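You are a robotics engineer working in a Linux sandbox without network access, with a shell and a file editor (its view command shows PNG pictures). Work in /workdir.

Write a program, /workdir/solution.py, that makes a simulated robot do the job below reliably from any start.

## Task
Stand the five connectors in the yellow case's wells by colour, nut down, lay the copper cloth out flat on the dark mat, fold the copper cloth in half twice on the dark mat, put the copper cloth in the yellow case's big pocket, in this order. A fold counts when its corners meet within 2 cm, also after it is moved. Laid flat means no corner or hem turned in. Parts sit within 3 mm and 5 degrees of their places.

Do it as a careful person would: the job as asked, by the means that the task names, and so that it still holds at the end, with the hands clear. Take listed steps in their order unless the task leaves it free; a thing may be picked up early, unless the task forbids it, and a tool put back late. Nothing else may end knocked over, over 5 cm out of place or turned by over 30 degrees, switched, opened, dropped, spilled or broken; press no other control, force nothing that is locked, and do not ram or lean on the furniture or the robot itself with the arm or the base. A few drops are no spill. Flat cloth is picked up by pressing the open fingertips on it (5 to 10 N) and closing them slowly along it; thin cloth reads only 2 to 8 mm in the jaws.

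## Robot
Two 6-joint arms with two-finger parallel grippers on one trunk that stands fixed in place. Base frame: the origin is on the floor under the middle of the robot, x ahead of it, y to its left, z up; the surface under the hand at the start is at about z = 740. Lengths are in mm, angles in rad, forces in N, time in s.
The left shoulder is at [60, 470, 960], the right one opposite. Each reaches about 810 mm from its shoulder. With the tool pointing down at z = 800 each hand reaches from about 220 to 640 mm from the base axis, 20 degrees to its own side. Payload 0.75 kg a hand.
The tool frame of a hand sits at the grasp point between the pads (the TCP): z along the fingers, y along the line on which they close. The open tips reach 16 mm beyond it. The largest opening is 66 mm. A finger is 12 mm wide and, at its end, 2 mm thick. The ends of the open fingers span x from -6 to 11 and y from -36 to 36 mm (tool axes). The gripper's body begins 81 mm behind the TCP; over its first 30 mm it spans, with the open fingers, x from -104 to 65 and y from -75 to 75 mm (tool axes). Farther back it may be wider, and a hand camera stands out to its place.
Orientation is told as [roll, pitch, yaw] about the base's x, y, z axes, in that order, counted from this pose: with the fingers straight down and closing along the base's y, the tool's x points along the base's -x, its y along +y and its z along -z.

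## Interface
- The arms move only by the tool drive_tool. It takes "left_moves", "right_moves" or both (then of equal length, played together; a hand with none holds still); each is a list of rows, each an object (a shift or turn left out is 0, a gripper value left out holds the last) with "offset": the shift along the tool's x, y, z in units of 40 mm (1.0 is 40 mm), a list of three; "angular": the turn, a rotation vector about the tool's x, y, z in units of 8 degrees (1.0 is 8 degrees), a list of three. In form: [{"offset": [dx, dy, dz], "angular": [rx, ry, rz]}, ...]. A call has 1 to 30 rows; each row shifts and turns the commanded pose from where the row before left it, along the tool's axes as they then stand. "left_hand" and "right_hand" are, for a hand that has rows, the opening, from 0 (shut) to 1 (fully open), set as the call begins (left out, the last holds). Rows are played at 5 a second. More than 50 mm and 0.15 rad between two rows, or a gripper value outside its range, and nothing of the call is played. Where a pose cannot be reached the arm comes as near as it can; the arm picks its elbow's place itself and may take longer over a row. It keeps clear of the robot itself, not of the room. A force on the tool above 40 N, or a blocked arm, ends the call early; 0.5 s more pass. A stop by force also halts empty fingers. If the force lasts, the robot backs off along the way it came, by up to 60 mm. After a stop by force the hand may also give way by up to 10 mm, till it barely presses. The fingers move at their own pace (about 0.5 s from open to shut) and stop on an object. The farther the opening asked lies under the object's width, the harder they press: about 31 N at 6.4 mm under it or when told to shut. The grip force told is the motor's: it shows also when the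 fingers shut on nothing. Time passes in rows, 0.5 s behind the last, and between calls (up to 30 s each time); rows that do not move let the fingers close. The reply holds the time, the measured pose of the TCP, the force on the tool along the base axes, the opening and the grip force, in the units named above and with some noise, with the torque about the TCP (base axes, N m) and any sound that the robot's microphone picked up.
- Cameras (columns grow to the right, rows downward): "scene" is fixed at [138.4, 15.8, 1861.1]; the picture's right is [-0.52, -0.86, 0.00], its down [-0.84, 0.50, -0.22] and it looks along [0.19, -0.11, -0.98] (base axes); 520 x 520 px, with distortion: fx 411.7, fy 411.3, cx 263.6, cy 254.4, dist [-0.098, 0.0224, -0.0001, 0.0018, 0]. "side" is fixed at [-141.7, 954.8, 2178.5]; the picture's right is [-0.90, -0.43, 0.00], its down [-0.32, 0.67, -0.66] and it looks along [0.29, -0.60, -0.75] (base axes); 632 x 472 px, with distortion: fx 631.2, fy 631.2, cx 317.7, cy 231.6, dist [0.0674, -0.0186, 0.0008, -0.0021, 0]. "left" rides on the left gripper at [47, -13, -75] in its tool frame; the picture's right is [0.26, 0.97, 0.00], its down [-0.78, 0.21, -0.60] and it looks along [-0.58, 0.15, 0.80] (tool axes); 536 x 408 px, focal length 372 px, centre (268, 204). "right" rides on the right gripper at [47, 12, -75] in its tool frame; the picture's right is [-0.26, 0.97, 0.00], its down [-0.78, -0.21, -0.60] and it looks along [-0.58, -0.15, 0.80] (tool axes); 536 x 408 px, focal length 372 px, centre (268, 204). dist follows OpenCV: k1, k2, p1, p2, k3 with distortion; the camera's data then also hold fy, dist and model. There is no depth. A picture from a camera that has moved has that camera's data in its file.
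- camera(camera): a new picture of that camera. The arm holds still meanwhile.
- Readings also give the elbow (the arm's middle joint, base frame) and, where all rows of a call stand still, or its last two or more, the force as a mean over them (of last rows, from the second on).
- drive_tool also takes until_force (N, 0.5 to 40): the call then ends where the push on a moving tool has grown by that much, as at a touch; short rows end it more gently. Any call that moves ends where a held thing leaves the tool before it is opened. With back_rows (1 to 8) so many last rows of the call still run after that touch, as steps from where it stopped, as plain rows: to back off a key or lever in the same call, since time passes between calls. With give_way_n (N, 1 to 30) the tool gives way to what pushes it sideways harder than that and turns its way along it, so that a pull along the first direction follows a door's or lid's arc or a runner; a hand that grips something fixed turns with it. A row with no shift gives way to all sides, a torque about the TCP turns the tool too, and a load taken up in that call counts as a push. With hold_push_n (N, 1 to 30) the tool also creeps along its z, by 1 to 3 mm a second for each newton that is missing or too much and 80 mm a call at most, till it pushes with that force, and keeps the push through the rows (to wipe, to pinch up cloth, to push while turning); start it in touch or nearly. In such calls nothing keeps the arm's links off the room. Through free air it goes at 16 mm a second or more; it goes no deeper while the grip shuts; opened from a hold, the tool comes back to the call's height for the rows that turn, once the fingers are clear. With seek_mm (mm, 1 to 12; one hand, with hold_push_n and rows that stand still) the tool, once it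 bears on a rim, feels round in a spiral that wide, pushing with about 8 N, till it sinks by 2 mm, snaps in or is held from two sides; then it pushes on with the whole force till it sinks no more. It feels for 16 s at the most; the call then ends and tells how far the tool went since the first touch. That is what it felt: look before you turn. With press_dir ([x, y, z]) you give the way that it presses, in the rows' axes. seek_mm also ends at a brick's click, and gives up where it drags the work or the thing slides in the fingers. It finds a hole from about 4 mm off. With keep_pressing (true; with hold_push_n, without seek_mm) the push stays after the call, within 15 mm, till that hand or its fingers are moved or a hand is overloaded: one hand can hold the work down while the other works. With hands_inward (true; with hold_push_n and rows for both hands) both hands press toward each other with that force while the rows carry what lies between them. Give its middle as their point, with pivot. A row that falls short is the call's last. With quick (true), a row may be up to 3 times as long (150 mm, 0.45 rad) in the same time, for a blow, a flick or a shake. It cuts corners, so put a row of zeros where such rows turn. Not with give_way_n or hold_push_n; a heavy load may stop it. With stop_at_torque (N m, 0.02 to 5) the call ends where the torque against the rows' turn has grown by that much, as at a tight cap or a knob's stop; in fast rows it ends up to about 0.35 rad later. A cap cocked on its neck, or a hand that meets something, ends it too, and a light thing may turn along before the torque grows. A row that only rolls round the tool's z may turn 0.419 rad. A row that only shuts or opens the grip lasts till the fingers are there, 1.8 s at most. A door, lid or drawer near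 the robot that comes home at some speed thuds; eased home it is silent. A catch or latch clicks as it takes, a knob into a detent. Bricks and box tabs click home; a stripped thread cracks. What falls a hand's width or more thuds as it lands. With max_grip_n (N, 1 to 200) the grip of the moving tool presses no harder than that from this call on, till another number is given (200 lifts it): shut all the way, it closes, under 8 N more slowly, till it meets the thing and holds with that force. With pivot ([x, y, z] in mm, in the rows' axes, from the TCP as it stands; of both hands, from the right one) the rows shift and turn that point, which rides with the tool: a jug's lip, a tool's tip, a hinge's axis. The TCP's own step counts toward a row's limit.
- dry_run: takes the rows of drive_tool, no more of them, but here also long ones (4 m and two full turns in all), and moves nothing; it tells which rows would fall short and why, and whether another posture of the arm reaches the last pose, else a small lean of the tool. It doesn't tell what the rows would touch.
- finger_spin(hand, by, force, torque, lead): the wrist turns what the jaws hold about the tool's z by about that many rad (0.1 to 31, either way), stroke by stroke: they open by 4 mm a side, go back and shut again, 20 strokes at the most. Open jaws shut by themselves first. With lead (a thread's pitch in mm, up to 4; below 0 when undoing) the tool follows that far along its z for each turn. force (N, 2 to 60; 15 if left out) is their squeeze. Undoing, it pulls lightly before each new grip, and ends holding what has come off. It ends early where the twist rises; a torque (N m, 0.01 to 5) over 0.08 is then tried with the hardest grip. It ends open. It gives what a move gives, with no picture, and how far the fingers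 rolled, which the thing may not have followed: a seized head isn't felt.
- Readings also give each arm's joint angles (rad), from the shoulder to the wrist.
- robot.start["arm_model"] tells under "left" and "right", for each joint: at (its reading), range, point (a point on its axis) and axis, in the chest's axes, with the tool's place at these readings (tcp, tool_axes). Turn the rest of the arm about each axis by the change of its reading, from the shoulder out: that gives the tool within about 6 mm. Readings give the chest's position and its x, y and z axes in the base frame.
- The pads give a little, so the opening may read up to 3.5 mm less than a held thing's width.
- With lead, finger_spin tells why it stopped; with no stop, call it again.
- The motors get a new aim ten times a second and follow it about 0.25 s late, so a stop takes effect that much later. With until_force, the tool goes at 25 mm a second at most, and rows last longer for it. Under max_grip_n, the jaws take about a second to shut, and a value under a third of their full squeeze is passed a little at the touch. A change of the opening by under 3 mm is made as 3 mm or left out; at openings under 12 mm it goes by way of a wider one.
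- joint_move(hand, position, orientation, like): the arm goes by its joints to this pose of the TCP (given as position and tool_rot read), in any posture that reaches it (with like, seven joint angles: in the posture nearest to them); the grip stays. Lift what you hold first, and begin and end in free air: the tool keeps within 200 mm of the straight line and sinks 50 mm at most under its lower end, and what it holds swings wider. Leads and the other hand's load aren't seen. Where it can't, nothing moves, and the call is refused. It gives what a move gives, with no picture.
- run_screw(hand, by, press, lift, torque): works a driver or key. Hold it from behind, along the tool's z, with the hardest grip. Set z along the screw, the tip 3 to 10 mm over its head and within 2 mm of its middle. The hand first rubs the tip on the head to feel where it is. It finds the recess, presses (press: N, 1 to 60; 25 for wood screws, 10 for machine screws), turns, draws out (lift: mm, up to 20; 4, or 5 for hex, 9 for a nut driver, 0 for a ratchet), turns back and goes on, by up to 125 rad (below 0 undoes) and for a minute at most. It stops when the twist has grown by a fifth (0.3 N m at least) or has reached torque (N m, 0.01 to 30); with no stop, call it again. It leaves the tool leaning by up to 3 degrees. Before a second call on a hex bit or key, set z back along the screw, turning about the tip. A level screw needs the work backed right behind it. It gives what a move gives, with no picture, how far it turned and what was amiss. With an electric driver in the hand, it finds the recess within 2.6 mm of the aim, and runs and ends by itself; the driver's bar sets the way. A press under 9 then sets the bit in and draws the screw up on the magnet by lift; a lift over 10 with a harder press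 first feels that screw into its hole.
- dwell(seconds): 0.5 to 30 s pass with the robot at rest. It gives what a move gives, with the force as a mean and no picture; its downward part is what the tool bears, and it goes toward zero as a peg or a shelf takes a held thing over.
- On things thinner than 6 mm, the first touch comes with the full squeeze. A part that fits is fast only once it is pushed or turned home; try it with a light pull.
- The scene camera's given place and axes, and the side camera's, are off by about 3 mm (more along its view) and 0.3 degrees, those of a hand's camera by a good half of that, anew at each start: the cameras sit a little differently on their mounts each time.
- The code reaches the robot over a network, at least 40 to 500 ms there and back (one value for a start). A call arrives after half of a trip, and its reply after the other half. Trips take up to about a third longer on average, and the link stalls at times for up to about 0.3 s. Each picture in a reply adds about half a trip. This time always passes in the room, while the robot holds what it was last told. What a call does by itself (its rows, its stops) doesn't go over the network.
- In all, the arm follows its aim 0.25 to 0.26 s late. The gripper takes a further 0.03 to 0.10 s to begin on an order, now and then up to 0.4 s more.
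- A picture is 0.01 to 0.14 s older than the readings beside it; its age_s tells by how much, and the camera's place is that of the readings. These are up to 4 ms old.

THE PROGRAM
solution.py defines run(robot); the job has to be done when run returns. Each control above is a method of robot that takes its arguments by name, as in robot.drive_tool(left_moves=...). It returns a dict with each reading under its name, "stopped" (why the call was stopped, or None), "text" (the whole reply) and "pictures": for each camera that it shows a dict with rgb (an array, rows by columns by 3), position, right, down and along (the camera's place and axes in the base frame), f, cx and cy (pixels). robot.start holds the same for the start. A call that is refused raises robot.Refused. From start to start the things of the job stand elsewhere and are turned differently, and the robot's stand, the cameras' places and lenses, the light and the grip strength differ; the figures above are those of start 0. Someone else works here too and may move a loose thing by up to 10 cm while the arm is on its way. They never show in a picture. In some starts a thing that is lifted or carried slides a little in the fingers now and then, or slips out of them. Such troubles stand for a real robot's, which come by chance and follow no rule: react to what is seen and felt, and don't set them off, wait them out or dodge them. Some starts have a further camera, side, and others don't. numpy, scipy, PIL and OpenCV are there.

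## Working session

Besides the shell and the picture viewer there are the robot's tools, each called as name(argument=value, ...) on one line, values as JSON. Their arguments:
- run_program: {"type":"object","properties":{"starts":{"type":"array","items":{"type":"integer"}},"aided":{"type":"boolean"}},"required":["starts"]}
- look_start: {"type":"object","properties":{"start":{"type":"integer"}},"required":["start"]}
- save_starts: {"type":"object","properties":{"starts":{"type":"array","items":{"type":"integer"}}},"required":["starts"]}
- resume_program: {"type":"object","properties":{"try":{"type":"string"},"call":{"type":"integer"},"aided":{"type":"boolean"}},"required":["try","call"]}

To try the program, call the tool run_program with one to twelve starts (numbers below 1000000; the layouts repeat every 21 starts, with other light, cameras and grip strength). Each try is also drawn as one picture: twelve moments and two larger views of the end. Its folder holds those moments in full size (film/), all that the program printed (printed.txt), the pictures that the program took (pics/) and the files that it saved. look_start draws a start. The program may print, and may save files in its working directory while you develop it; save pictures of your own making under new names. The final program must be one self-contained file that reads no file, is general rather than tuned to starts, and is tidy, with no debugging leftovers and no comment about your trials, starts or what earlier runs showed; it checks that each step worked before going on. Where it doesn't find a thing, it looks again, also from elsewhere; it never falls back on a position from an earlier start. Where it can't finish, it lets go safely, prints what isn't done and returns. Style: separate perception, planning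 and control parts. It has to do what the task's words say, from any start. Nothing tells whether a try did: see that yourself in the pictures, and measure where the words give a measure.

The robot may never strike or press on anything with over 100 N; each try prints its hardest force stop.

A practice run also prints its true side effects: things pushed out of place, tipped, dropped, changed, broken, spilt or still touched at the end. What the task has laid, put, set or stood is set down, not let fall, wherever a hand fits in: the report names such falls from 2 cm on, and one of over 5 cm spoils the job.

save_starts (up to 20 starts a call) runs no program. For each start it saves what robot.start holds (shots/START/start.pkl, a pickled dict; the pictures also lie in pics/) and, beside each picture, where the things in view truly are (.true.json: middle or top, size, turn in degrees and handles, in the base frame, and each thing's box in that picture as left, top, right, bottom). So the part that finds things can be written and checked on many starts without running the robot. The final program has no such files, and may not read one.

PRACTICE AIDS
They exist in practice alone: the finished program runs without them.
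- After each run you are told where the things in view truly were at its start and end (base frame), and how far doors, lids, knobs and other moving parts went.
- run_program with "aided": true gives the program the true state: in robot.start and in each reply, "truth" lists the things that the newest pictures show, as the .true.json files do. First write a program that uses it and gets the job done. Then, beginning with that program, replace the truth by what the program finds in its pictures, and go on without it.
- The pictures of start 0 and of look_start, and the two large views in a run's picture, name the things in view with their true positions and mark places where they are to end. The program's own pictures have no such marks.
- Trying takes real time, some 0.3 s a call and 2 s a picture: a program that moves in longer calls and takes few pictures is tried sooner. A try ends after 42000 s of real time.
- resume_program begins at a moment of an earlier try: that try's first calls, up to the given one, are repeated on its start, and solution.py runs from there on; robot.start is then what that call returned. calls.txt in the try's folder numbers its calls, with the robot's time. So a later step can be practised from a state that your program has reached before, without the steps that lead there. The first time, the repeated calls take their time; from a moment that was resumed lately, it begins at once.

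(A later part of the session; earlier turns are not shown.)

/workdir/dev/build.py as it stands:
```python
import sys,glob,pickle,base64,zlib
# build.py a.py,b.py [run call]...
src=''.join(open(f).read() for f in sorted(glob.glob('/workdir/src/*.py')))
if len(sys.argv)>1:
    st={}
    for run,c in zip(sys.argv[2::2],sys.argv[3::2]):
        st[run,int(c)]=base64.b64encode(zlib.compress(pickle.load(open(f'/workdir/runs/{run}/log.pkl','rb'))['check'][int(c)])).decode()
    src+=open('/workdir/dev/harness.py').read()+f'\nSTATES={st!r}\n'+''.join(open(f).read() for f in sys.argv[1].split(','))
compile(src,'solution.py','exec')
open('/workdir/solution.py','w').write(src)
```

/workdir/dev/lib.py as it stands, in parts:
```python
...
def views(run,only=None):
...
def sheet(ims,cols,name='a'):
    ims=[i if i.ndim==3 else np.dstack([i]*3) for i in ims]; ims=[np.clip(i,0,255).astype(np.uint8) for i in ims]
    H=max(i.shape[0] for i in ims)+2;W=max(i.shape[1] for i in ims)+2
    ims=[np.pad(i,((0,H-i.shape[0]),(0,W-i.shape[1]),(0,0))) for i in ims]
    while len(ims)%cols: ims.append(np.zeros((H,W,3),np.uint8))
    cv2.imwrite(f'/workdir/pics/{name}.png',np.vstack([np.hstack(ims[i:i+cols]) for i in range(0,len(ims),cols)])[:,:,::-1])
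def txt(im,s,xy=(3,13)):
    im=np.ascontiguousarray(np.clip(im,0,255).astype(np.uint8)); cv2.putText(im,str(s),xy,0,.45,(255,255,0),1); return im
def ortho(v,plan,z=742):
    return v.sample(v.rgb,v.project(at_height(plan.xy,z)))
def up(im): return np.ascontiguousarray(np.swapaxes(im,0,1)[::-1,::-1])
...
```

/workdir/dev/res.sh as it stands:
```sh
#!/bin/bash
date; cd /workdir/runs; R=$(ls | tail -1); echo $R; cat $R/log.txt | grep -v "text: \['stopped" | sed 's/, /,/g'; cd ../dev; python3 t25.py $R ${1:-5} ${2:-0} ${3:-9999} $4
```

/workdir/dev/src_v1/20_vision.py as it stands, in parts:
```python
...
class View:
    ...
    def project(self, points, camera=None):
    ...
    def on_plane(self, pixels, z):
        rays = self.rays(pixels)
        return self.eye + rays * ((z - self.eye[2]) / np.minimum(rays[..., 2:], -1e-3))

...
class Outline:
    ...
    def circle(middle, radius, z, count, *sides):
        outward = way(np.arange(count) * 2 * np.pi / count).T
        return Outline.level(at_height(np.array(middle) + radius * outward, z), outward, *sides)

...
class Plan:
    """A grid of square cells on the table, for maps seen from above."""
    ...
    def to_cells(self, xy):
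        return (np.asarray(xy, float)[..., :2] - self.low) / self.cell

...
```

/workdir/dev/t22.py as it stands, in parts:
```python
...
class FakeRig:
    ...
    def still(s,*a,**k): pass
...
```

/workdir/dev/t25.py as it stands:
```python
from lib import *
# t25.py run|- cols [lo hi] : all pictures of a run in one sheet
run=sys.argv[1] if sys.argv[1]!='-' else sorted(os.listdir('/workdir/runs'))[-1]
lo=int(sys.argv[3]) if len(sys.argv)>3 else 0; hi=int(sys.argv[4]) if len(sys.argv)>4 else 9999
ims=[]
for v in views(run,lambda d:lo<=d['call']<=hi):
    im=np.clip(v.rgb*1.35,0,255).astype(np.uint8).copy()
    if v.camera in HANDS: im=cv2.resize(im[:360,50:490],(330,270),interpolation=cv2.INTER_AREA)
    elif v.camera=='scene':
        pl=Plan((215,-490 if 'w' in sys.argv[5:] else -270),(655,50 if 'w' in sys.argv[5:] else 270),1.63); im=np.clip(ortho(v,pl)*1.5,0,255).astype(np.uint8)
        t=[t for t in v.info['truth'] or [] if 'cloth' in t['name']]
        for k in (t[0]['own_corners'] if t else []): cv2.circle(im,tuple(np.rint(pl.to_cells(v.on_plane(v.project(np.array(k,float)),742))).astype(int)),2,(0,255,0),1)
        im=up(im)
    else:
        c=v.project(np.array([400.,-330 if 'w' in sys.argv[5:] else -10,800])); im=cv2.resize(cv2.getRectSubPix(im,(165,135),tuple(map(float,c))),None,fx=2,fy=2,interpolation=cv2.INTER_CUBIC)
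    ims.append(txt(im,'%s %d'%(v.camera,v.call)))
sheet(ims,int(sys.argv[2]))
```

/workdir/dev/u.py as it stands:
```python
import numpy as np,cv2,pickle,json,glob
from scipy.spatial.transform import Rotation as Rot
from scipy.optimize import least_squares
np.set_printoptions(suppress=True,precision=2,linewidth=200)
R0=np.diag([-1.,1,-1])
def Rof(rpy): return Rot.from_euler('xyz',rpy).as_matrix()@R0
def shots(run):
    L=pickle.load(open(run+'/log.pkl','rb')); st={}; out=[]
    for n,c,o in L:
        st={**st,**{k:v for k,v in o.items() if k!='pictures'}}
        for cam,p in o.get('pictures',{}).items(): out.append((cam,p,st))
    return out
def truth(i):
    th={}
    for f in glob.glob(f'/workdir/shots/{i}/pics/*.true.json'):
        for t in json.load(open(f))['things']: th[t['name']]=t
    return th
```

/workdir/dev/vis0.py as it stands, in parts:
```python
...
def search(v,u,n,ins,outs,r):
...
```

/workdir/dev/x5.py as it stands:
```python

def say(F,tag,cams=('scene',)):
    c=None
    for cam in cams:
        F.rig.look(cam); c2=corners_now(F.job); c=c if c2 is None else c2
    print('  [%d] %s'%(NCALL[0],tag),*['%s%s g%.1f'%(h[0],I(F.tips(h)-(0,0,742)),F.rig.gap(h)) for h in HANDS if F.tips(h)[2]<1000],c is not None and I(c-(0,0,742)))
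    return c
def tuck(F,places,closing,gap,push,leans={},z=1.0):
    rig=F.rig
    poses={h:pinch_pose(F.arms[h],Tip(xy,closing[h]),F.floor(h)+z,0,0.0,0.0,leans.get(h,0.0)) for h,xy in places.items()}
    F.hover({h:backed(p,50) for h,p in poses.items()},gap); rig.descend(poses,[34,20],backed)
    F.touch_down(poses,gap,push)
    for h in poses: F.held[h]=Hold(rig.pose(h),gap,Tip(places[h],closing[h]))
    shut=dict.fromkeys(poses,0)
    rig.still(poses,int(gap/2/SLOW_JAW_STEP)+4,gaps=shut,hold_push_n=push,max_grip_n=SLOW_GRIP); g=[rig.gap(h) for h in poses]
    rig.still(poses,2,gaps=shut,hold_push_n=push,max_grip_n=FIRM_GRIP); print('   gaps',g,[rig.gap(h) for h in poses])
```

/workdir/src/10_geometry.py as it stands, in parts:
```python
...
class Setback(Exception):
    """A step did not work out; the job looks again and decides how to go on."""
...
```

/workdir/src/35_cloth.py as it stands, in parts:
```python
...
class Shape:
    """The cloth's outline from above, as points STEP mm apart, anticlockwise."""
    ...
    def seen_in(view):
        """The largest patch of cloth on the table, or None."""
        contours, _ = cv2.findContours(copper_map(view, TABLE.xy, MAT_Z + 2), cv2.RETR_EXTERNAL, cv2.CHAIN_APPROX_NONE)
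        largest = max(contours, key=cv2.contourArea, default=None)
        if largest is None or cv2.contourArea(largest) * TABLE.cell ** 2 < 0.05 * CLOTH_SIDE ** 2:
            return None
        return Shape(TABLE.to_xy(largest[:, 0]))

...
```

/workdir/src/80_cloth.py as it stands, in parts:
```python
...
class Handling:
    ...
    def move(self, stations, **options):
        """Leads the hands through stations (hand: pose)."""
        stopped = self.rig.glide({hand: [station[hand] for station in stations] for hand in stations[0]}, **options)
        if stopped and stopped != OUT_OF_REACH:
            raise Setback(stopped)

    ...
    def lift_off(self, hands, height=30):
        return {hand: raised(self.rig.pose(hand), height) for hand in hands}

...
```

resume_program(try="037_start11", call=92, aided=true)

```text
start 11: the program ran to its end; ended at 249 s after 14 calls; force stops 0; side effects: shield cloth is still touched; picture: runs/047_start11/film.png
truly, at the start (base frame, mm): red attenuator middle [337.0, -535.0, 768.0], turned -47.0 degrees; orange attenuator middle [242.0, -434.0, 768.0], turned 10.0 degrees; blue attenuator middle [241.0, -276.0, 768.0], turned -82.0 degrees; white finned load middle [252.0, -501.0, 769.0], turned -94.0 degrees; green stub aerial middle [251.0, -336.0, 780.0], turned -102.0 degrees; copper cloth middle [482.0, 247.0, 759.0], its own corners [[527.0, 341.0, 746.0], [482.0, 265.0, 741.0], [417.0, 141.0, 743.0], [543.0, 295.0, 741.0]], 22% lying open; dark mat top [430.0, -30.0, 742.0], turned -90.0 degrees; yellow case's big pocket top [465.0, -375.0, 744.0], turned -90.0 degrees; yellow case middle [435.0, -375.0, 757.0], turned -90.0 degrees
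truly, at the end (base frame, mm): red attenuator middle [337.0, -535.0, 768.0], turned -47.0 degrees; orange attenuator middle [242.0, -434.0, 768.0], turned 10.0 degrees; blue attenuator middle [241.0, -276.0, 768.0], turned -82.0 degrees; white finned load middle [252.0, -501.0, 769.0], turned -94.0 degrees; green stub aerial middle [251.0, -336.0, 780.0], turned -102.0 degrees; copper cloth middle [440.0, -13.0, 748.0], its own corners [[604.0, 146.0, 743.0], [289.0, 137.0, 743.0], [299.0, -182.0, 744.0], [574.0, -176.0, 744.0]], 93% lying open; dark mat top [430.0, -30.0, 742.0], turned -90.0 degrees; yellow case's big pocket top [465.0, -375.0, 744.0], turned -90.0 degrees; yellow case middle [435.0, -375.0, 757.0], turned -90.0 degrees; leaflet middle [787.0, -1.0, 873.0], turned -86.0 degrees
EXCEPTION
```

```bash
cd /workdir/dev; ./res.sh 5 0 9999
```

```text
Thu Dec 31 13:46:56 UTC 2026
047_start11
resumed ('037_start11',92) 218.6 219.0
[93] SHAPE 0.998/0.96 len 461 h 223 true [[606,154,744],[289,136,743],[274,-166,748],[595,-167,744]]
      frame [[277,-166],[599,-173],[613,157],[293,147]] [322,330,320,314] ['Tip([298,138],116,f10)','Tip([606,150],46,f9)','Tip([289,-65],177,f7)','Tip([292,6],176,f7)']
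      MEET xy 321 xyz 321
   touch 44 l miss[3,-3,0] at[455,127] yaw -93 lean 0 r miss[1,0,-1] at[440,-147] yaw 87 lean 0
   gaps [0.0,13.2] [0.0,10.3]
  [105] shut l[455,126,4] g0.0 r[442,-143,1] g10.3 [[601,155,1],[289,137,1],[299,-182,3],[588,-170,2]]
  [106] stopped: stopped in row 4 (left hand): the held thing left the tool; the commanded pose is now the measured one
Traceback (most recent call last):
  File "solution.py",line 1942,in run
    experiment(job)
  File "solution.py",line 2049,in experiment
    F.carry([F.lift_off(HANDS),st(x,120),st(x,190),st(585,190)],pace=20,rest=3); say(F,'up',('scene','side'))
  File "solution.py",line 1564,in carry
    self.move(stations,**options)
  File "solution.py",line 1561,in move
    raise Setback(stopped)
<run_path>.Setback: stopped in row 4 (left hand): the held thing left the tool; the commanded pose is now the measured one
```

View /workdir/pics/a.png

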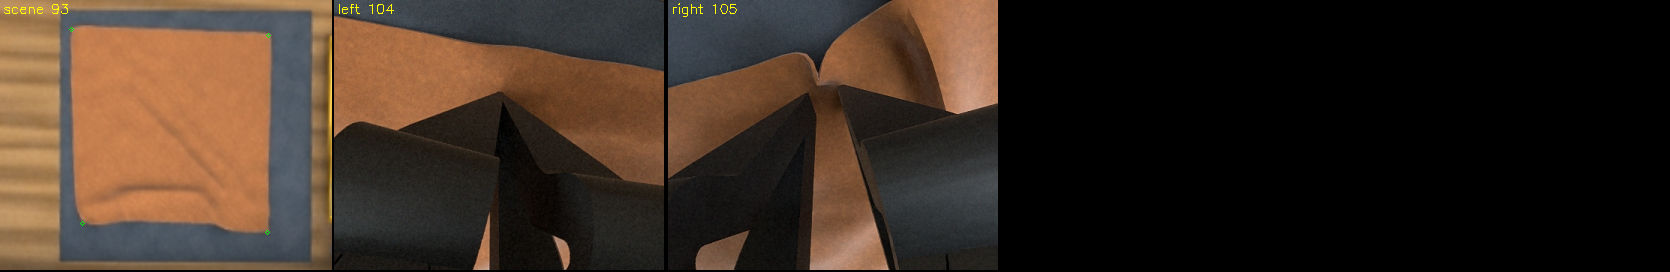

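```bash
cd /workdir/dev; cat >> x5.py <<'E'
def tucks(F,places,closing,tries,**k):
    places=dict(places)
    for gap,push in tries:
        tuck(F,places,closing,gap,push,**k); say(F,'shut',list(places))
        places={h:p for h,p in places.items() if not 0.9<F.rig.gap(h)<8}
        if not places: return
        F.rig.still(places,2,gaps=dict.fromkeys(places,30)); F.move([F.lift_off(list(places))],pace=15)
    raise Setback('no tuck')
E
sed -i 's/tuck(F,P,dict.fromkeys(HANDS,-left_of(across)),44,6); say(F,.shut.,HANDS)/tucks(F,P,dict.fromkeys(HANDS,-left_of(across)),[(64,6),(64,9),(64,4)])/; s/tuck(F,{.right.:shape.frame().mean(0)},{.right.:unit(nl-nr)},50,7,z=3); say(F,.shut.,(.right.,))/tucks(F,{"right":shape.frame().mean(0)},{"right":unit(nl-nr)},[(64,7),(64,10)],z=3)/' e32.py; grep -c tucks e32.py; python3 build.py c5.py,x5.py,e32.py 037_start11 92
```

```text
2
```

resume_program(try="037_start11", call=92, aided=true)

```text
start 11: the program ran to its end; ended at 332 s after 52 calls; force stops 0; side effects: none; picture: runs/048_start11/film.png
truly, at the start (base frame, mm): red attenuator middle [337.0, -535.0, 768.0], turned -47.0 degrees; orange attenuator middle [242.0, -434.0, 768.0], turned 10.0 degrees; blue attenuator middle [241.0, -276.0, 768.0], turned -82.0 degrees; white finned load middle [252.0, -501.0, 769.0], turned -94.0 degrees; green stub aerial middle [251.0, -336.0, 780.0], turned -102.0 degrees; copper cloth middle [482.0, 247.0, 759.0], its own corners [[527.0, 341.0, 746.0], [482.0, 265.0, 741.0], [417.0, 141.0, 743.0], [543.0, 295.0, 741.0]], 22% lying open; dark mat top [430.0, -30.0, 742.0], turned -90.0 degrees; yellow case's big pocket top [465.0, -375.0, 744.0], turned -90.0 degrees; yellow case middle [435.0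, -375.0, 757.0], turned -90.0 degrees
truly, at the end (base frame, mm): red attenuator middle [337.0, -535.0, 768.0], turned -47.0 degrees; orange attenuator middle [242.0, -434.0, 768.0], turned 10.0 degrees; blue attenuator middle [241.0, -276.0, 768.0], turned -82.0 degrees; white finned load middle [252.0, -501.0, 769.0], turned -94.0 degrees; green stub aerial middle [251.0, -336.0, 780.0], turned -102.0 degrees; copper cloth middle [361.0, -53.0, 752.0], its own corners [[458.0, -18.0, 744.0], [341.0, 85.0, 754.0], [340.0, -23.0, 743.0], [429.0, -44.0, 747.0]], 31% lying open; dark mat top [430.0, -30.0, 742.0], turned -90.0 degrees; yellow case's big pocket top [465.0, -375.0, 744.0], turned -90.0 degrees
```

```bash
cd /workdir/dev; ./res.sh 5 0 9999
```

```text
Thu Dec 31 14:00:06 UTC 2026
048_start11
resumed ('037_start11',92) 218.6 219.0
[93] SHAPE 0.998/0.96 len 461 h 222 true [[606,154,744],[289,136,743],[274,-166,748],[595,-167,744]]
      frame [[277,-166],[599,-173],[613,158],[293,147]] [323,330,320,314] ['Tip([299,139],125,f10)','Tip([606,151],46,f9)','Tip([289,-65],178,f8)','Tip([292,6],-179,f7)']
      MEET xy 321 xyz 321
   touch 64 l miss[1,-2,0] at[453,128] yaw -93 lean 0 r miss[-2,0,-1] at[437,-148] yaw 87 lean 0
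   gaps [2.6,2.6] [2.6,2.6]
  [106] shut l[455,126,4] g2.6 r[436,-144,1] g2.6 [[582,153,3],[301,148,1],[290,-174,2],[574,-169,2]]
  [109] up l[580,116,180] g2.6 r[582,-159,184] g2.6 [[593,149,50],[573,121,19],[573,-191,42],[598,-170,41]]
  [111] brush l[467,120,103] g2.6 r[473,-161,108] g2.6 [[539,153,1],[566,123,11],[550,-194,1],[557,-169,3]]
  [113] laid l[300,122,13] g2.6 r[303,-160,13] g2.6 [[425,156,4],[453,129,11],[443,-192,1],[448,-166,3]]
   targets {}
[120] SHAPE 0.540/0.53 len 371 h 149 true [[414,155,743],[443,128,754],[428,-193,743],[434,-167,745]]
      frame [[275,-177],[439,-196],[458,158],[288,145]] [166,355,171,322] ['Tip([444,132],62,f29)','Tip([431,-190],-35,f10)']
      MEET xy 40 xyz 41
   touch 64 r miss[-1,0,-2] at[364,-17] yaw -2 lean 0
   gaps [2.4] [2.2]
  [130] shut l[165,686,252] g25.7 r[366,-18,2] g2.2 [[431,133,3],[443,128,12],[428,-193,1],[435,-145,3]]
  [133] up l[165,687,252] g25.7 r[364,129,178] g2.2 [[453,171,31],[420,122,12],[340,-23,1],[438,128,58]]
  [135] brush l[165,687,252] g25.7 r[362,16,106] g2.2 [[449,124,1],[416,118,11],[341,-23,1],[425,103,16]]
  [137] laid l[165,687,252] g25.7 r[362,-155,11] g1.9 [[457,-13,3],[344,92,12],[341,-23,1],[429,-37,6]]
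   targets {}
[144] SHAPE 0.309/0.31 len 276 h 95 true [[458,-18,744],[341,85,754],[340,-23,743],[429,-44,747]]
      frame [[233,-94],[397,-193],[468,9],[328,101]] [191,214,167,217] ['Tip([295,-76],-163,f65)','Tip([335,83],113,f19)','Tip([450,13],-11,f18)','Tip([393,-180],-74,f13)','Tip([322,-137],-159,f12)']
      MEET xy 156 xyz 156
```

View /workdir/pics/a.png

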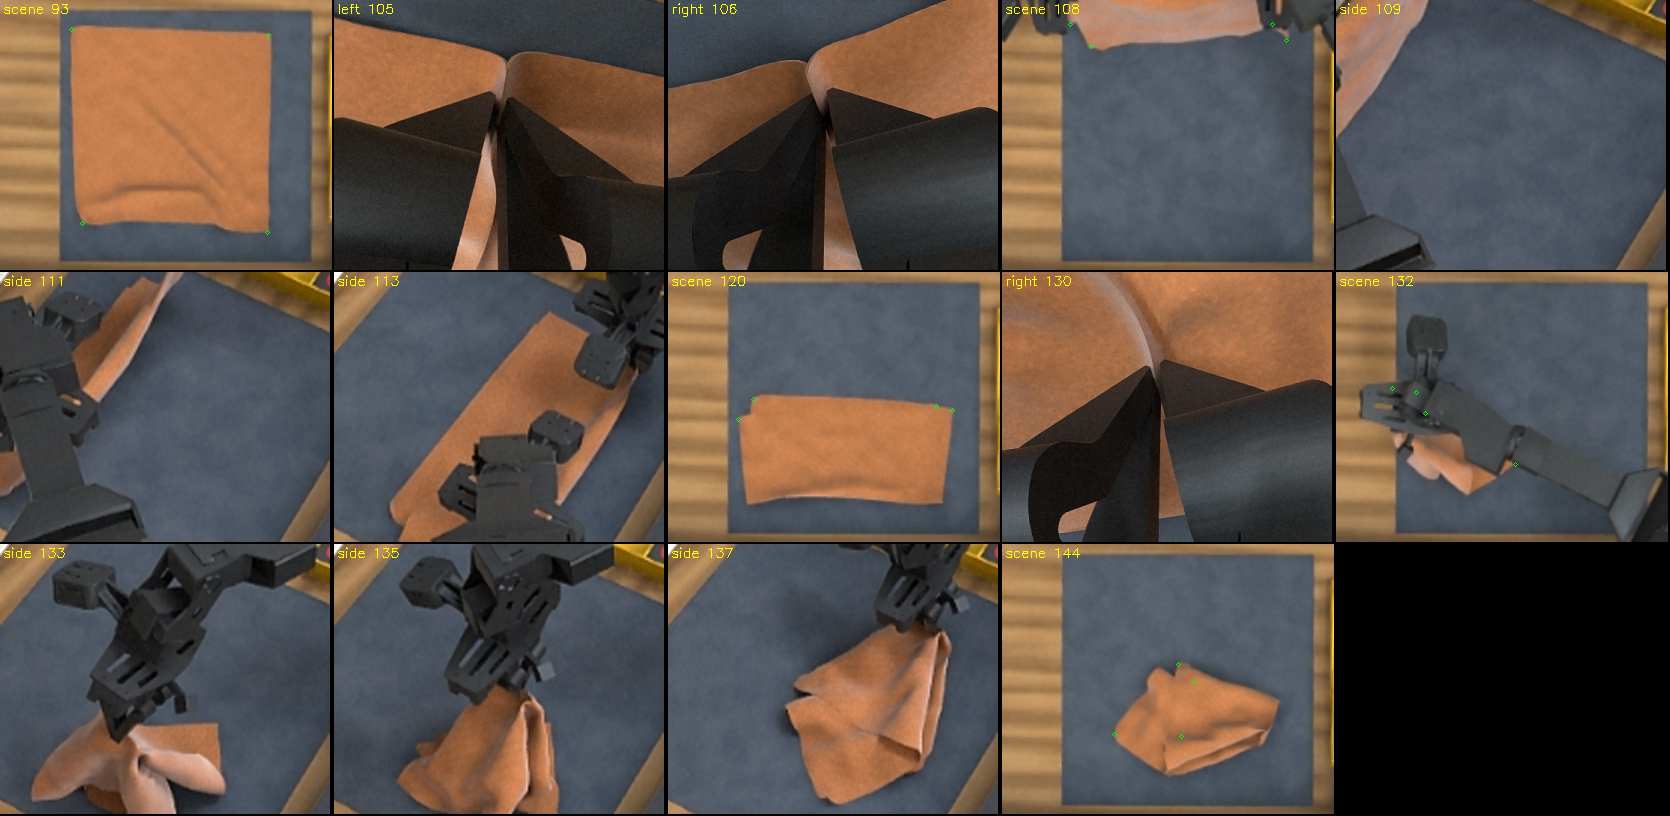

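```bash
cd /workdir/dev; for s in 2 5 6 10; do sed -n '/STOW/,$p' ../runs/046_start$s/log.txt | grep -v "frame\|targets\|took\|MEET\|open\|away" | cut -c1-150; done; cat > t33.py <<'E'
from lib import *
# t33.py prefix STAGE starts.. : pictures from a stage on
import re
ims=[]; n=int(sys.argv[3])
for s in sys.argv[4:]:
    run='%s_start%s'%(sys.argv[1],s); m=re.search(r'\[(\d+)\] '+sys.argv[2],open('/workdir/runs/'+run+'/log.txt').read())
    vs=views(run,lambda d:d['call']>=int(m.group(1)))[:n]; row=[]
    for v in vs:
        if v.camera=='scene':
            t=[t for t in v.info['truth'] if 'cloth' in t['name']][0]; c=np.array(t['own_corners'],float); sh=Shape.seen_in(v)
            r=max(125,np.ptp(sh.points,axis=0).max()/2+20); pl=Plan(sh.middle-r,sh.middle+r,r/110); im=np.clip(ortho(v,pl)*1.5,0,255).astype(np.uint8)
            for k in c: cv2.circle(im,tuple(np.rint(pl.to_cells(k)).astype(int)),2,(0,255,0),1)
            im=up(im)
        else: im=cv2.resize(np.clip(v.rgb*1.4,0,255).astype(np.uint8)[:340,70:470],(260,221),interpolation=cv2.INTER_AREA)
        row.append(txt(im,'%s %s%d %s'%(s,v.camera[0],v.call,v.info.get('tag',''))))
    ims+=row+[np.zeros((9,9,3))]*(n-len(row))
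sheet(ims,n)
E
python3 t33.py 046 STOW 9 2 5 6 10
```

```text
[182] STOW 
     tip_near 24 [350,-51] [1,0]
     tip_near 12 [351,-51] [1,0]
   touch 48 r miss[-1,-1,0] at[350,-64] yaw -2 lean 6
   [192] down r g47.3 at[350,-64,1] 
   [195] shut r g2.3 at[348,-81,1] 
   [199] over r g2.0 at[465,-339,40] 2[39,-23,-37]
   [203] low r g2.0 at[470,-320,17] 2[35,-42,-14]
[210] SHAPE 0.236/0.24 len 222 h 105 true [[387,-454,745],[420,-445,745],[505,-362,745],[446,-406,745]]
[217] STOW 
     tip_near 24 [362,-32] [0,1]
     tip_near 12 [362,-31] [0,0]
   touch 48 r miss[-1,0,1] at[361,-42] yaw -1 lean 6
   [227] down r g47.4 at[361,-42,2] 
   [230] shut r g9.7 at[358,-62,2] 
   [234] over r g8.6 at[459,-341,44] 1[47,-28,-41]
   [238] low r g8.6 at[464,-321,19] 1[42,-45,-16]
[245] SHAPE 0.177/0.2 len 188 h 82 true [[424,-438,747],[506,-367,745],[404,-430,745],[438,-425,768]]
[226] STOW 
     tip_near 24 [339,-49] [-2,0]
     tip_near 12 [337,-49] [-1,0]
   touch 48 r miss[-1,0,1] at[333,-60] yaw -11 lean 6
   [236] down r g46.6 at[333,-60,2] 
   [239] shut r g2.1 at[325,-77,2] 
   [243] over r g1.9 at[463,-342,43] 2[2,-12,-40]
   [247] low r g1.9 at[468,-320,18] 2[-9,-30,-15]
[254] SHAPE 0.191/0.21 len 204 h 90 true [[415,-447,763],[417,-423,755],[459,-350,745],[415,-452,764]]
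[194] STOW 
     tip_near 24 [342,-30] [0,0]
     tip_near 12 [342,-30] [0,0]
   touch 48 r miss[0,-1,0] at[343,-42] yaw -0 lean 6
   [204] down r g47.3 at[343,-42,2] 
   [207] shut r g3.4 at[342,-64,2] 
   [211] over r g3.2 at[464,-331,42] 
   [215] low r g3.2 at[468,-317,18] 
[222] SHAPE 0.206/0.23 len 210 h 108 true [[390,-441,751],[406,-430,745],[387,-435,745],[418,-429,752]]
```

View /workdir/pics/a.png

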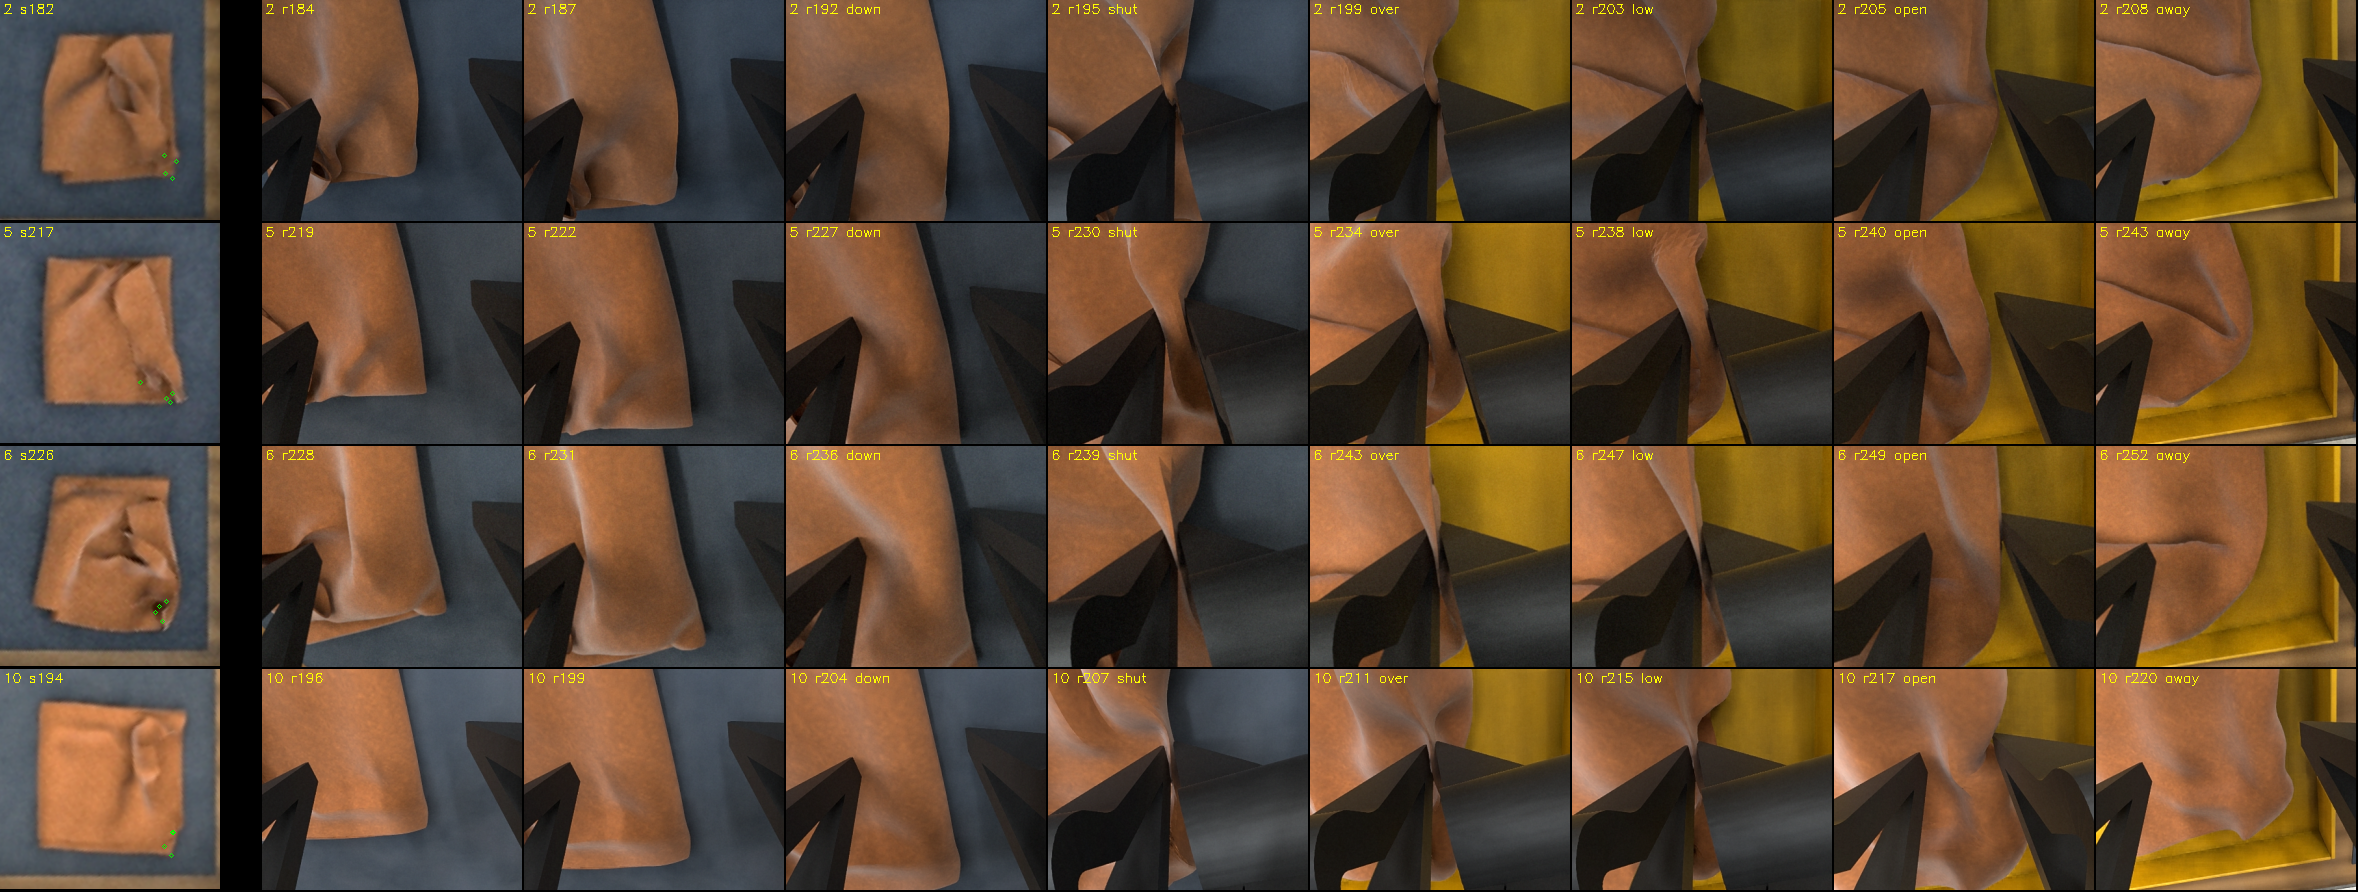

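```bash
cd /workdir/dev; python3 - <<'E'
from lib import *
ims=[]
for s in (0,3,7,8,11,6):
    vs=[v for v in views('046_start%d'%s,lambda d:d['camera']=='scene')][1:8]; row=[]
    for v in vs:
        t=[t for t in v.info['truth'] if 'cloth' in t['name']][0]; c=np.array(t['own_corners'],float); sh=Shape.seen_in(v)
        lo,hi=sh.points.min(0),sh.points.max(0); m=(lo+hi)/2; r=250; pl=Plan(m-r,m+r,r/140); im=np.clip(ortho(v,pl)*1.5,0,255).astype(np.uint8); im=up(im)
        for j,k in enumerate(c):
            q=np.rint(279-pl.to_cells(v.on_plane(v.project(k),742))[::-1]).astype(int); cv2.circle(im,tuple(q),2,(0,255,0),1); cv2.putText(im,'%d:%d'%(j,k[2]-742),tuple(q+(4,-3)),0,.38,(0,255,255),1)
        row.append(txt(im,'%d @%d'%(s,v.call)))
    ims+=row+[np.zeros((9,9,3))]*(7-len(row))
sheet(ims,7)
E
```

```text
(no output)
```

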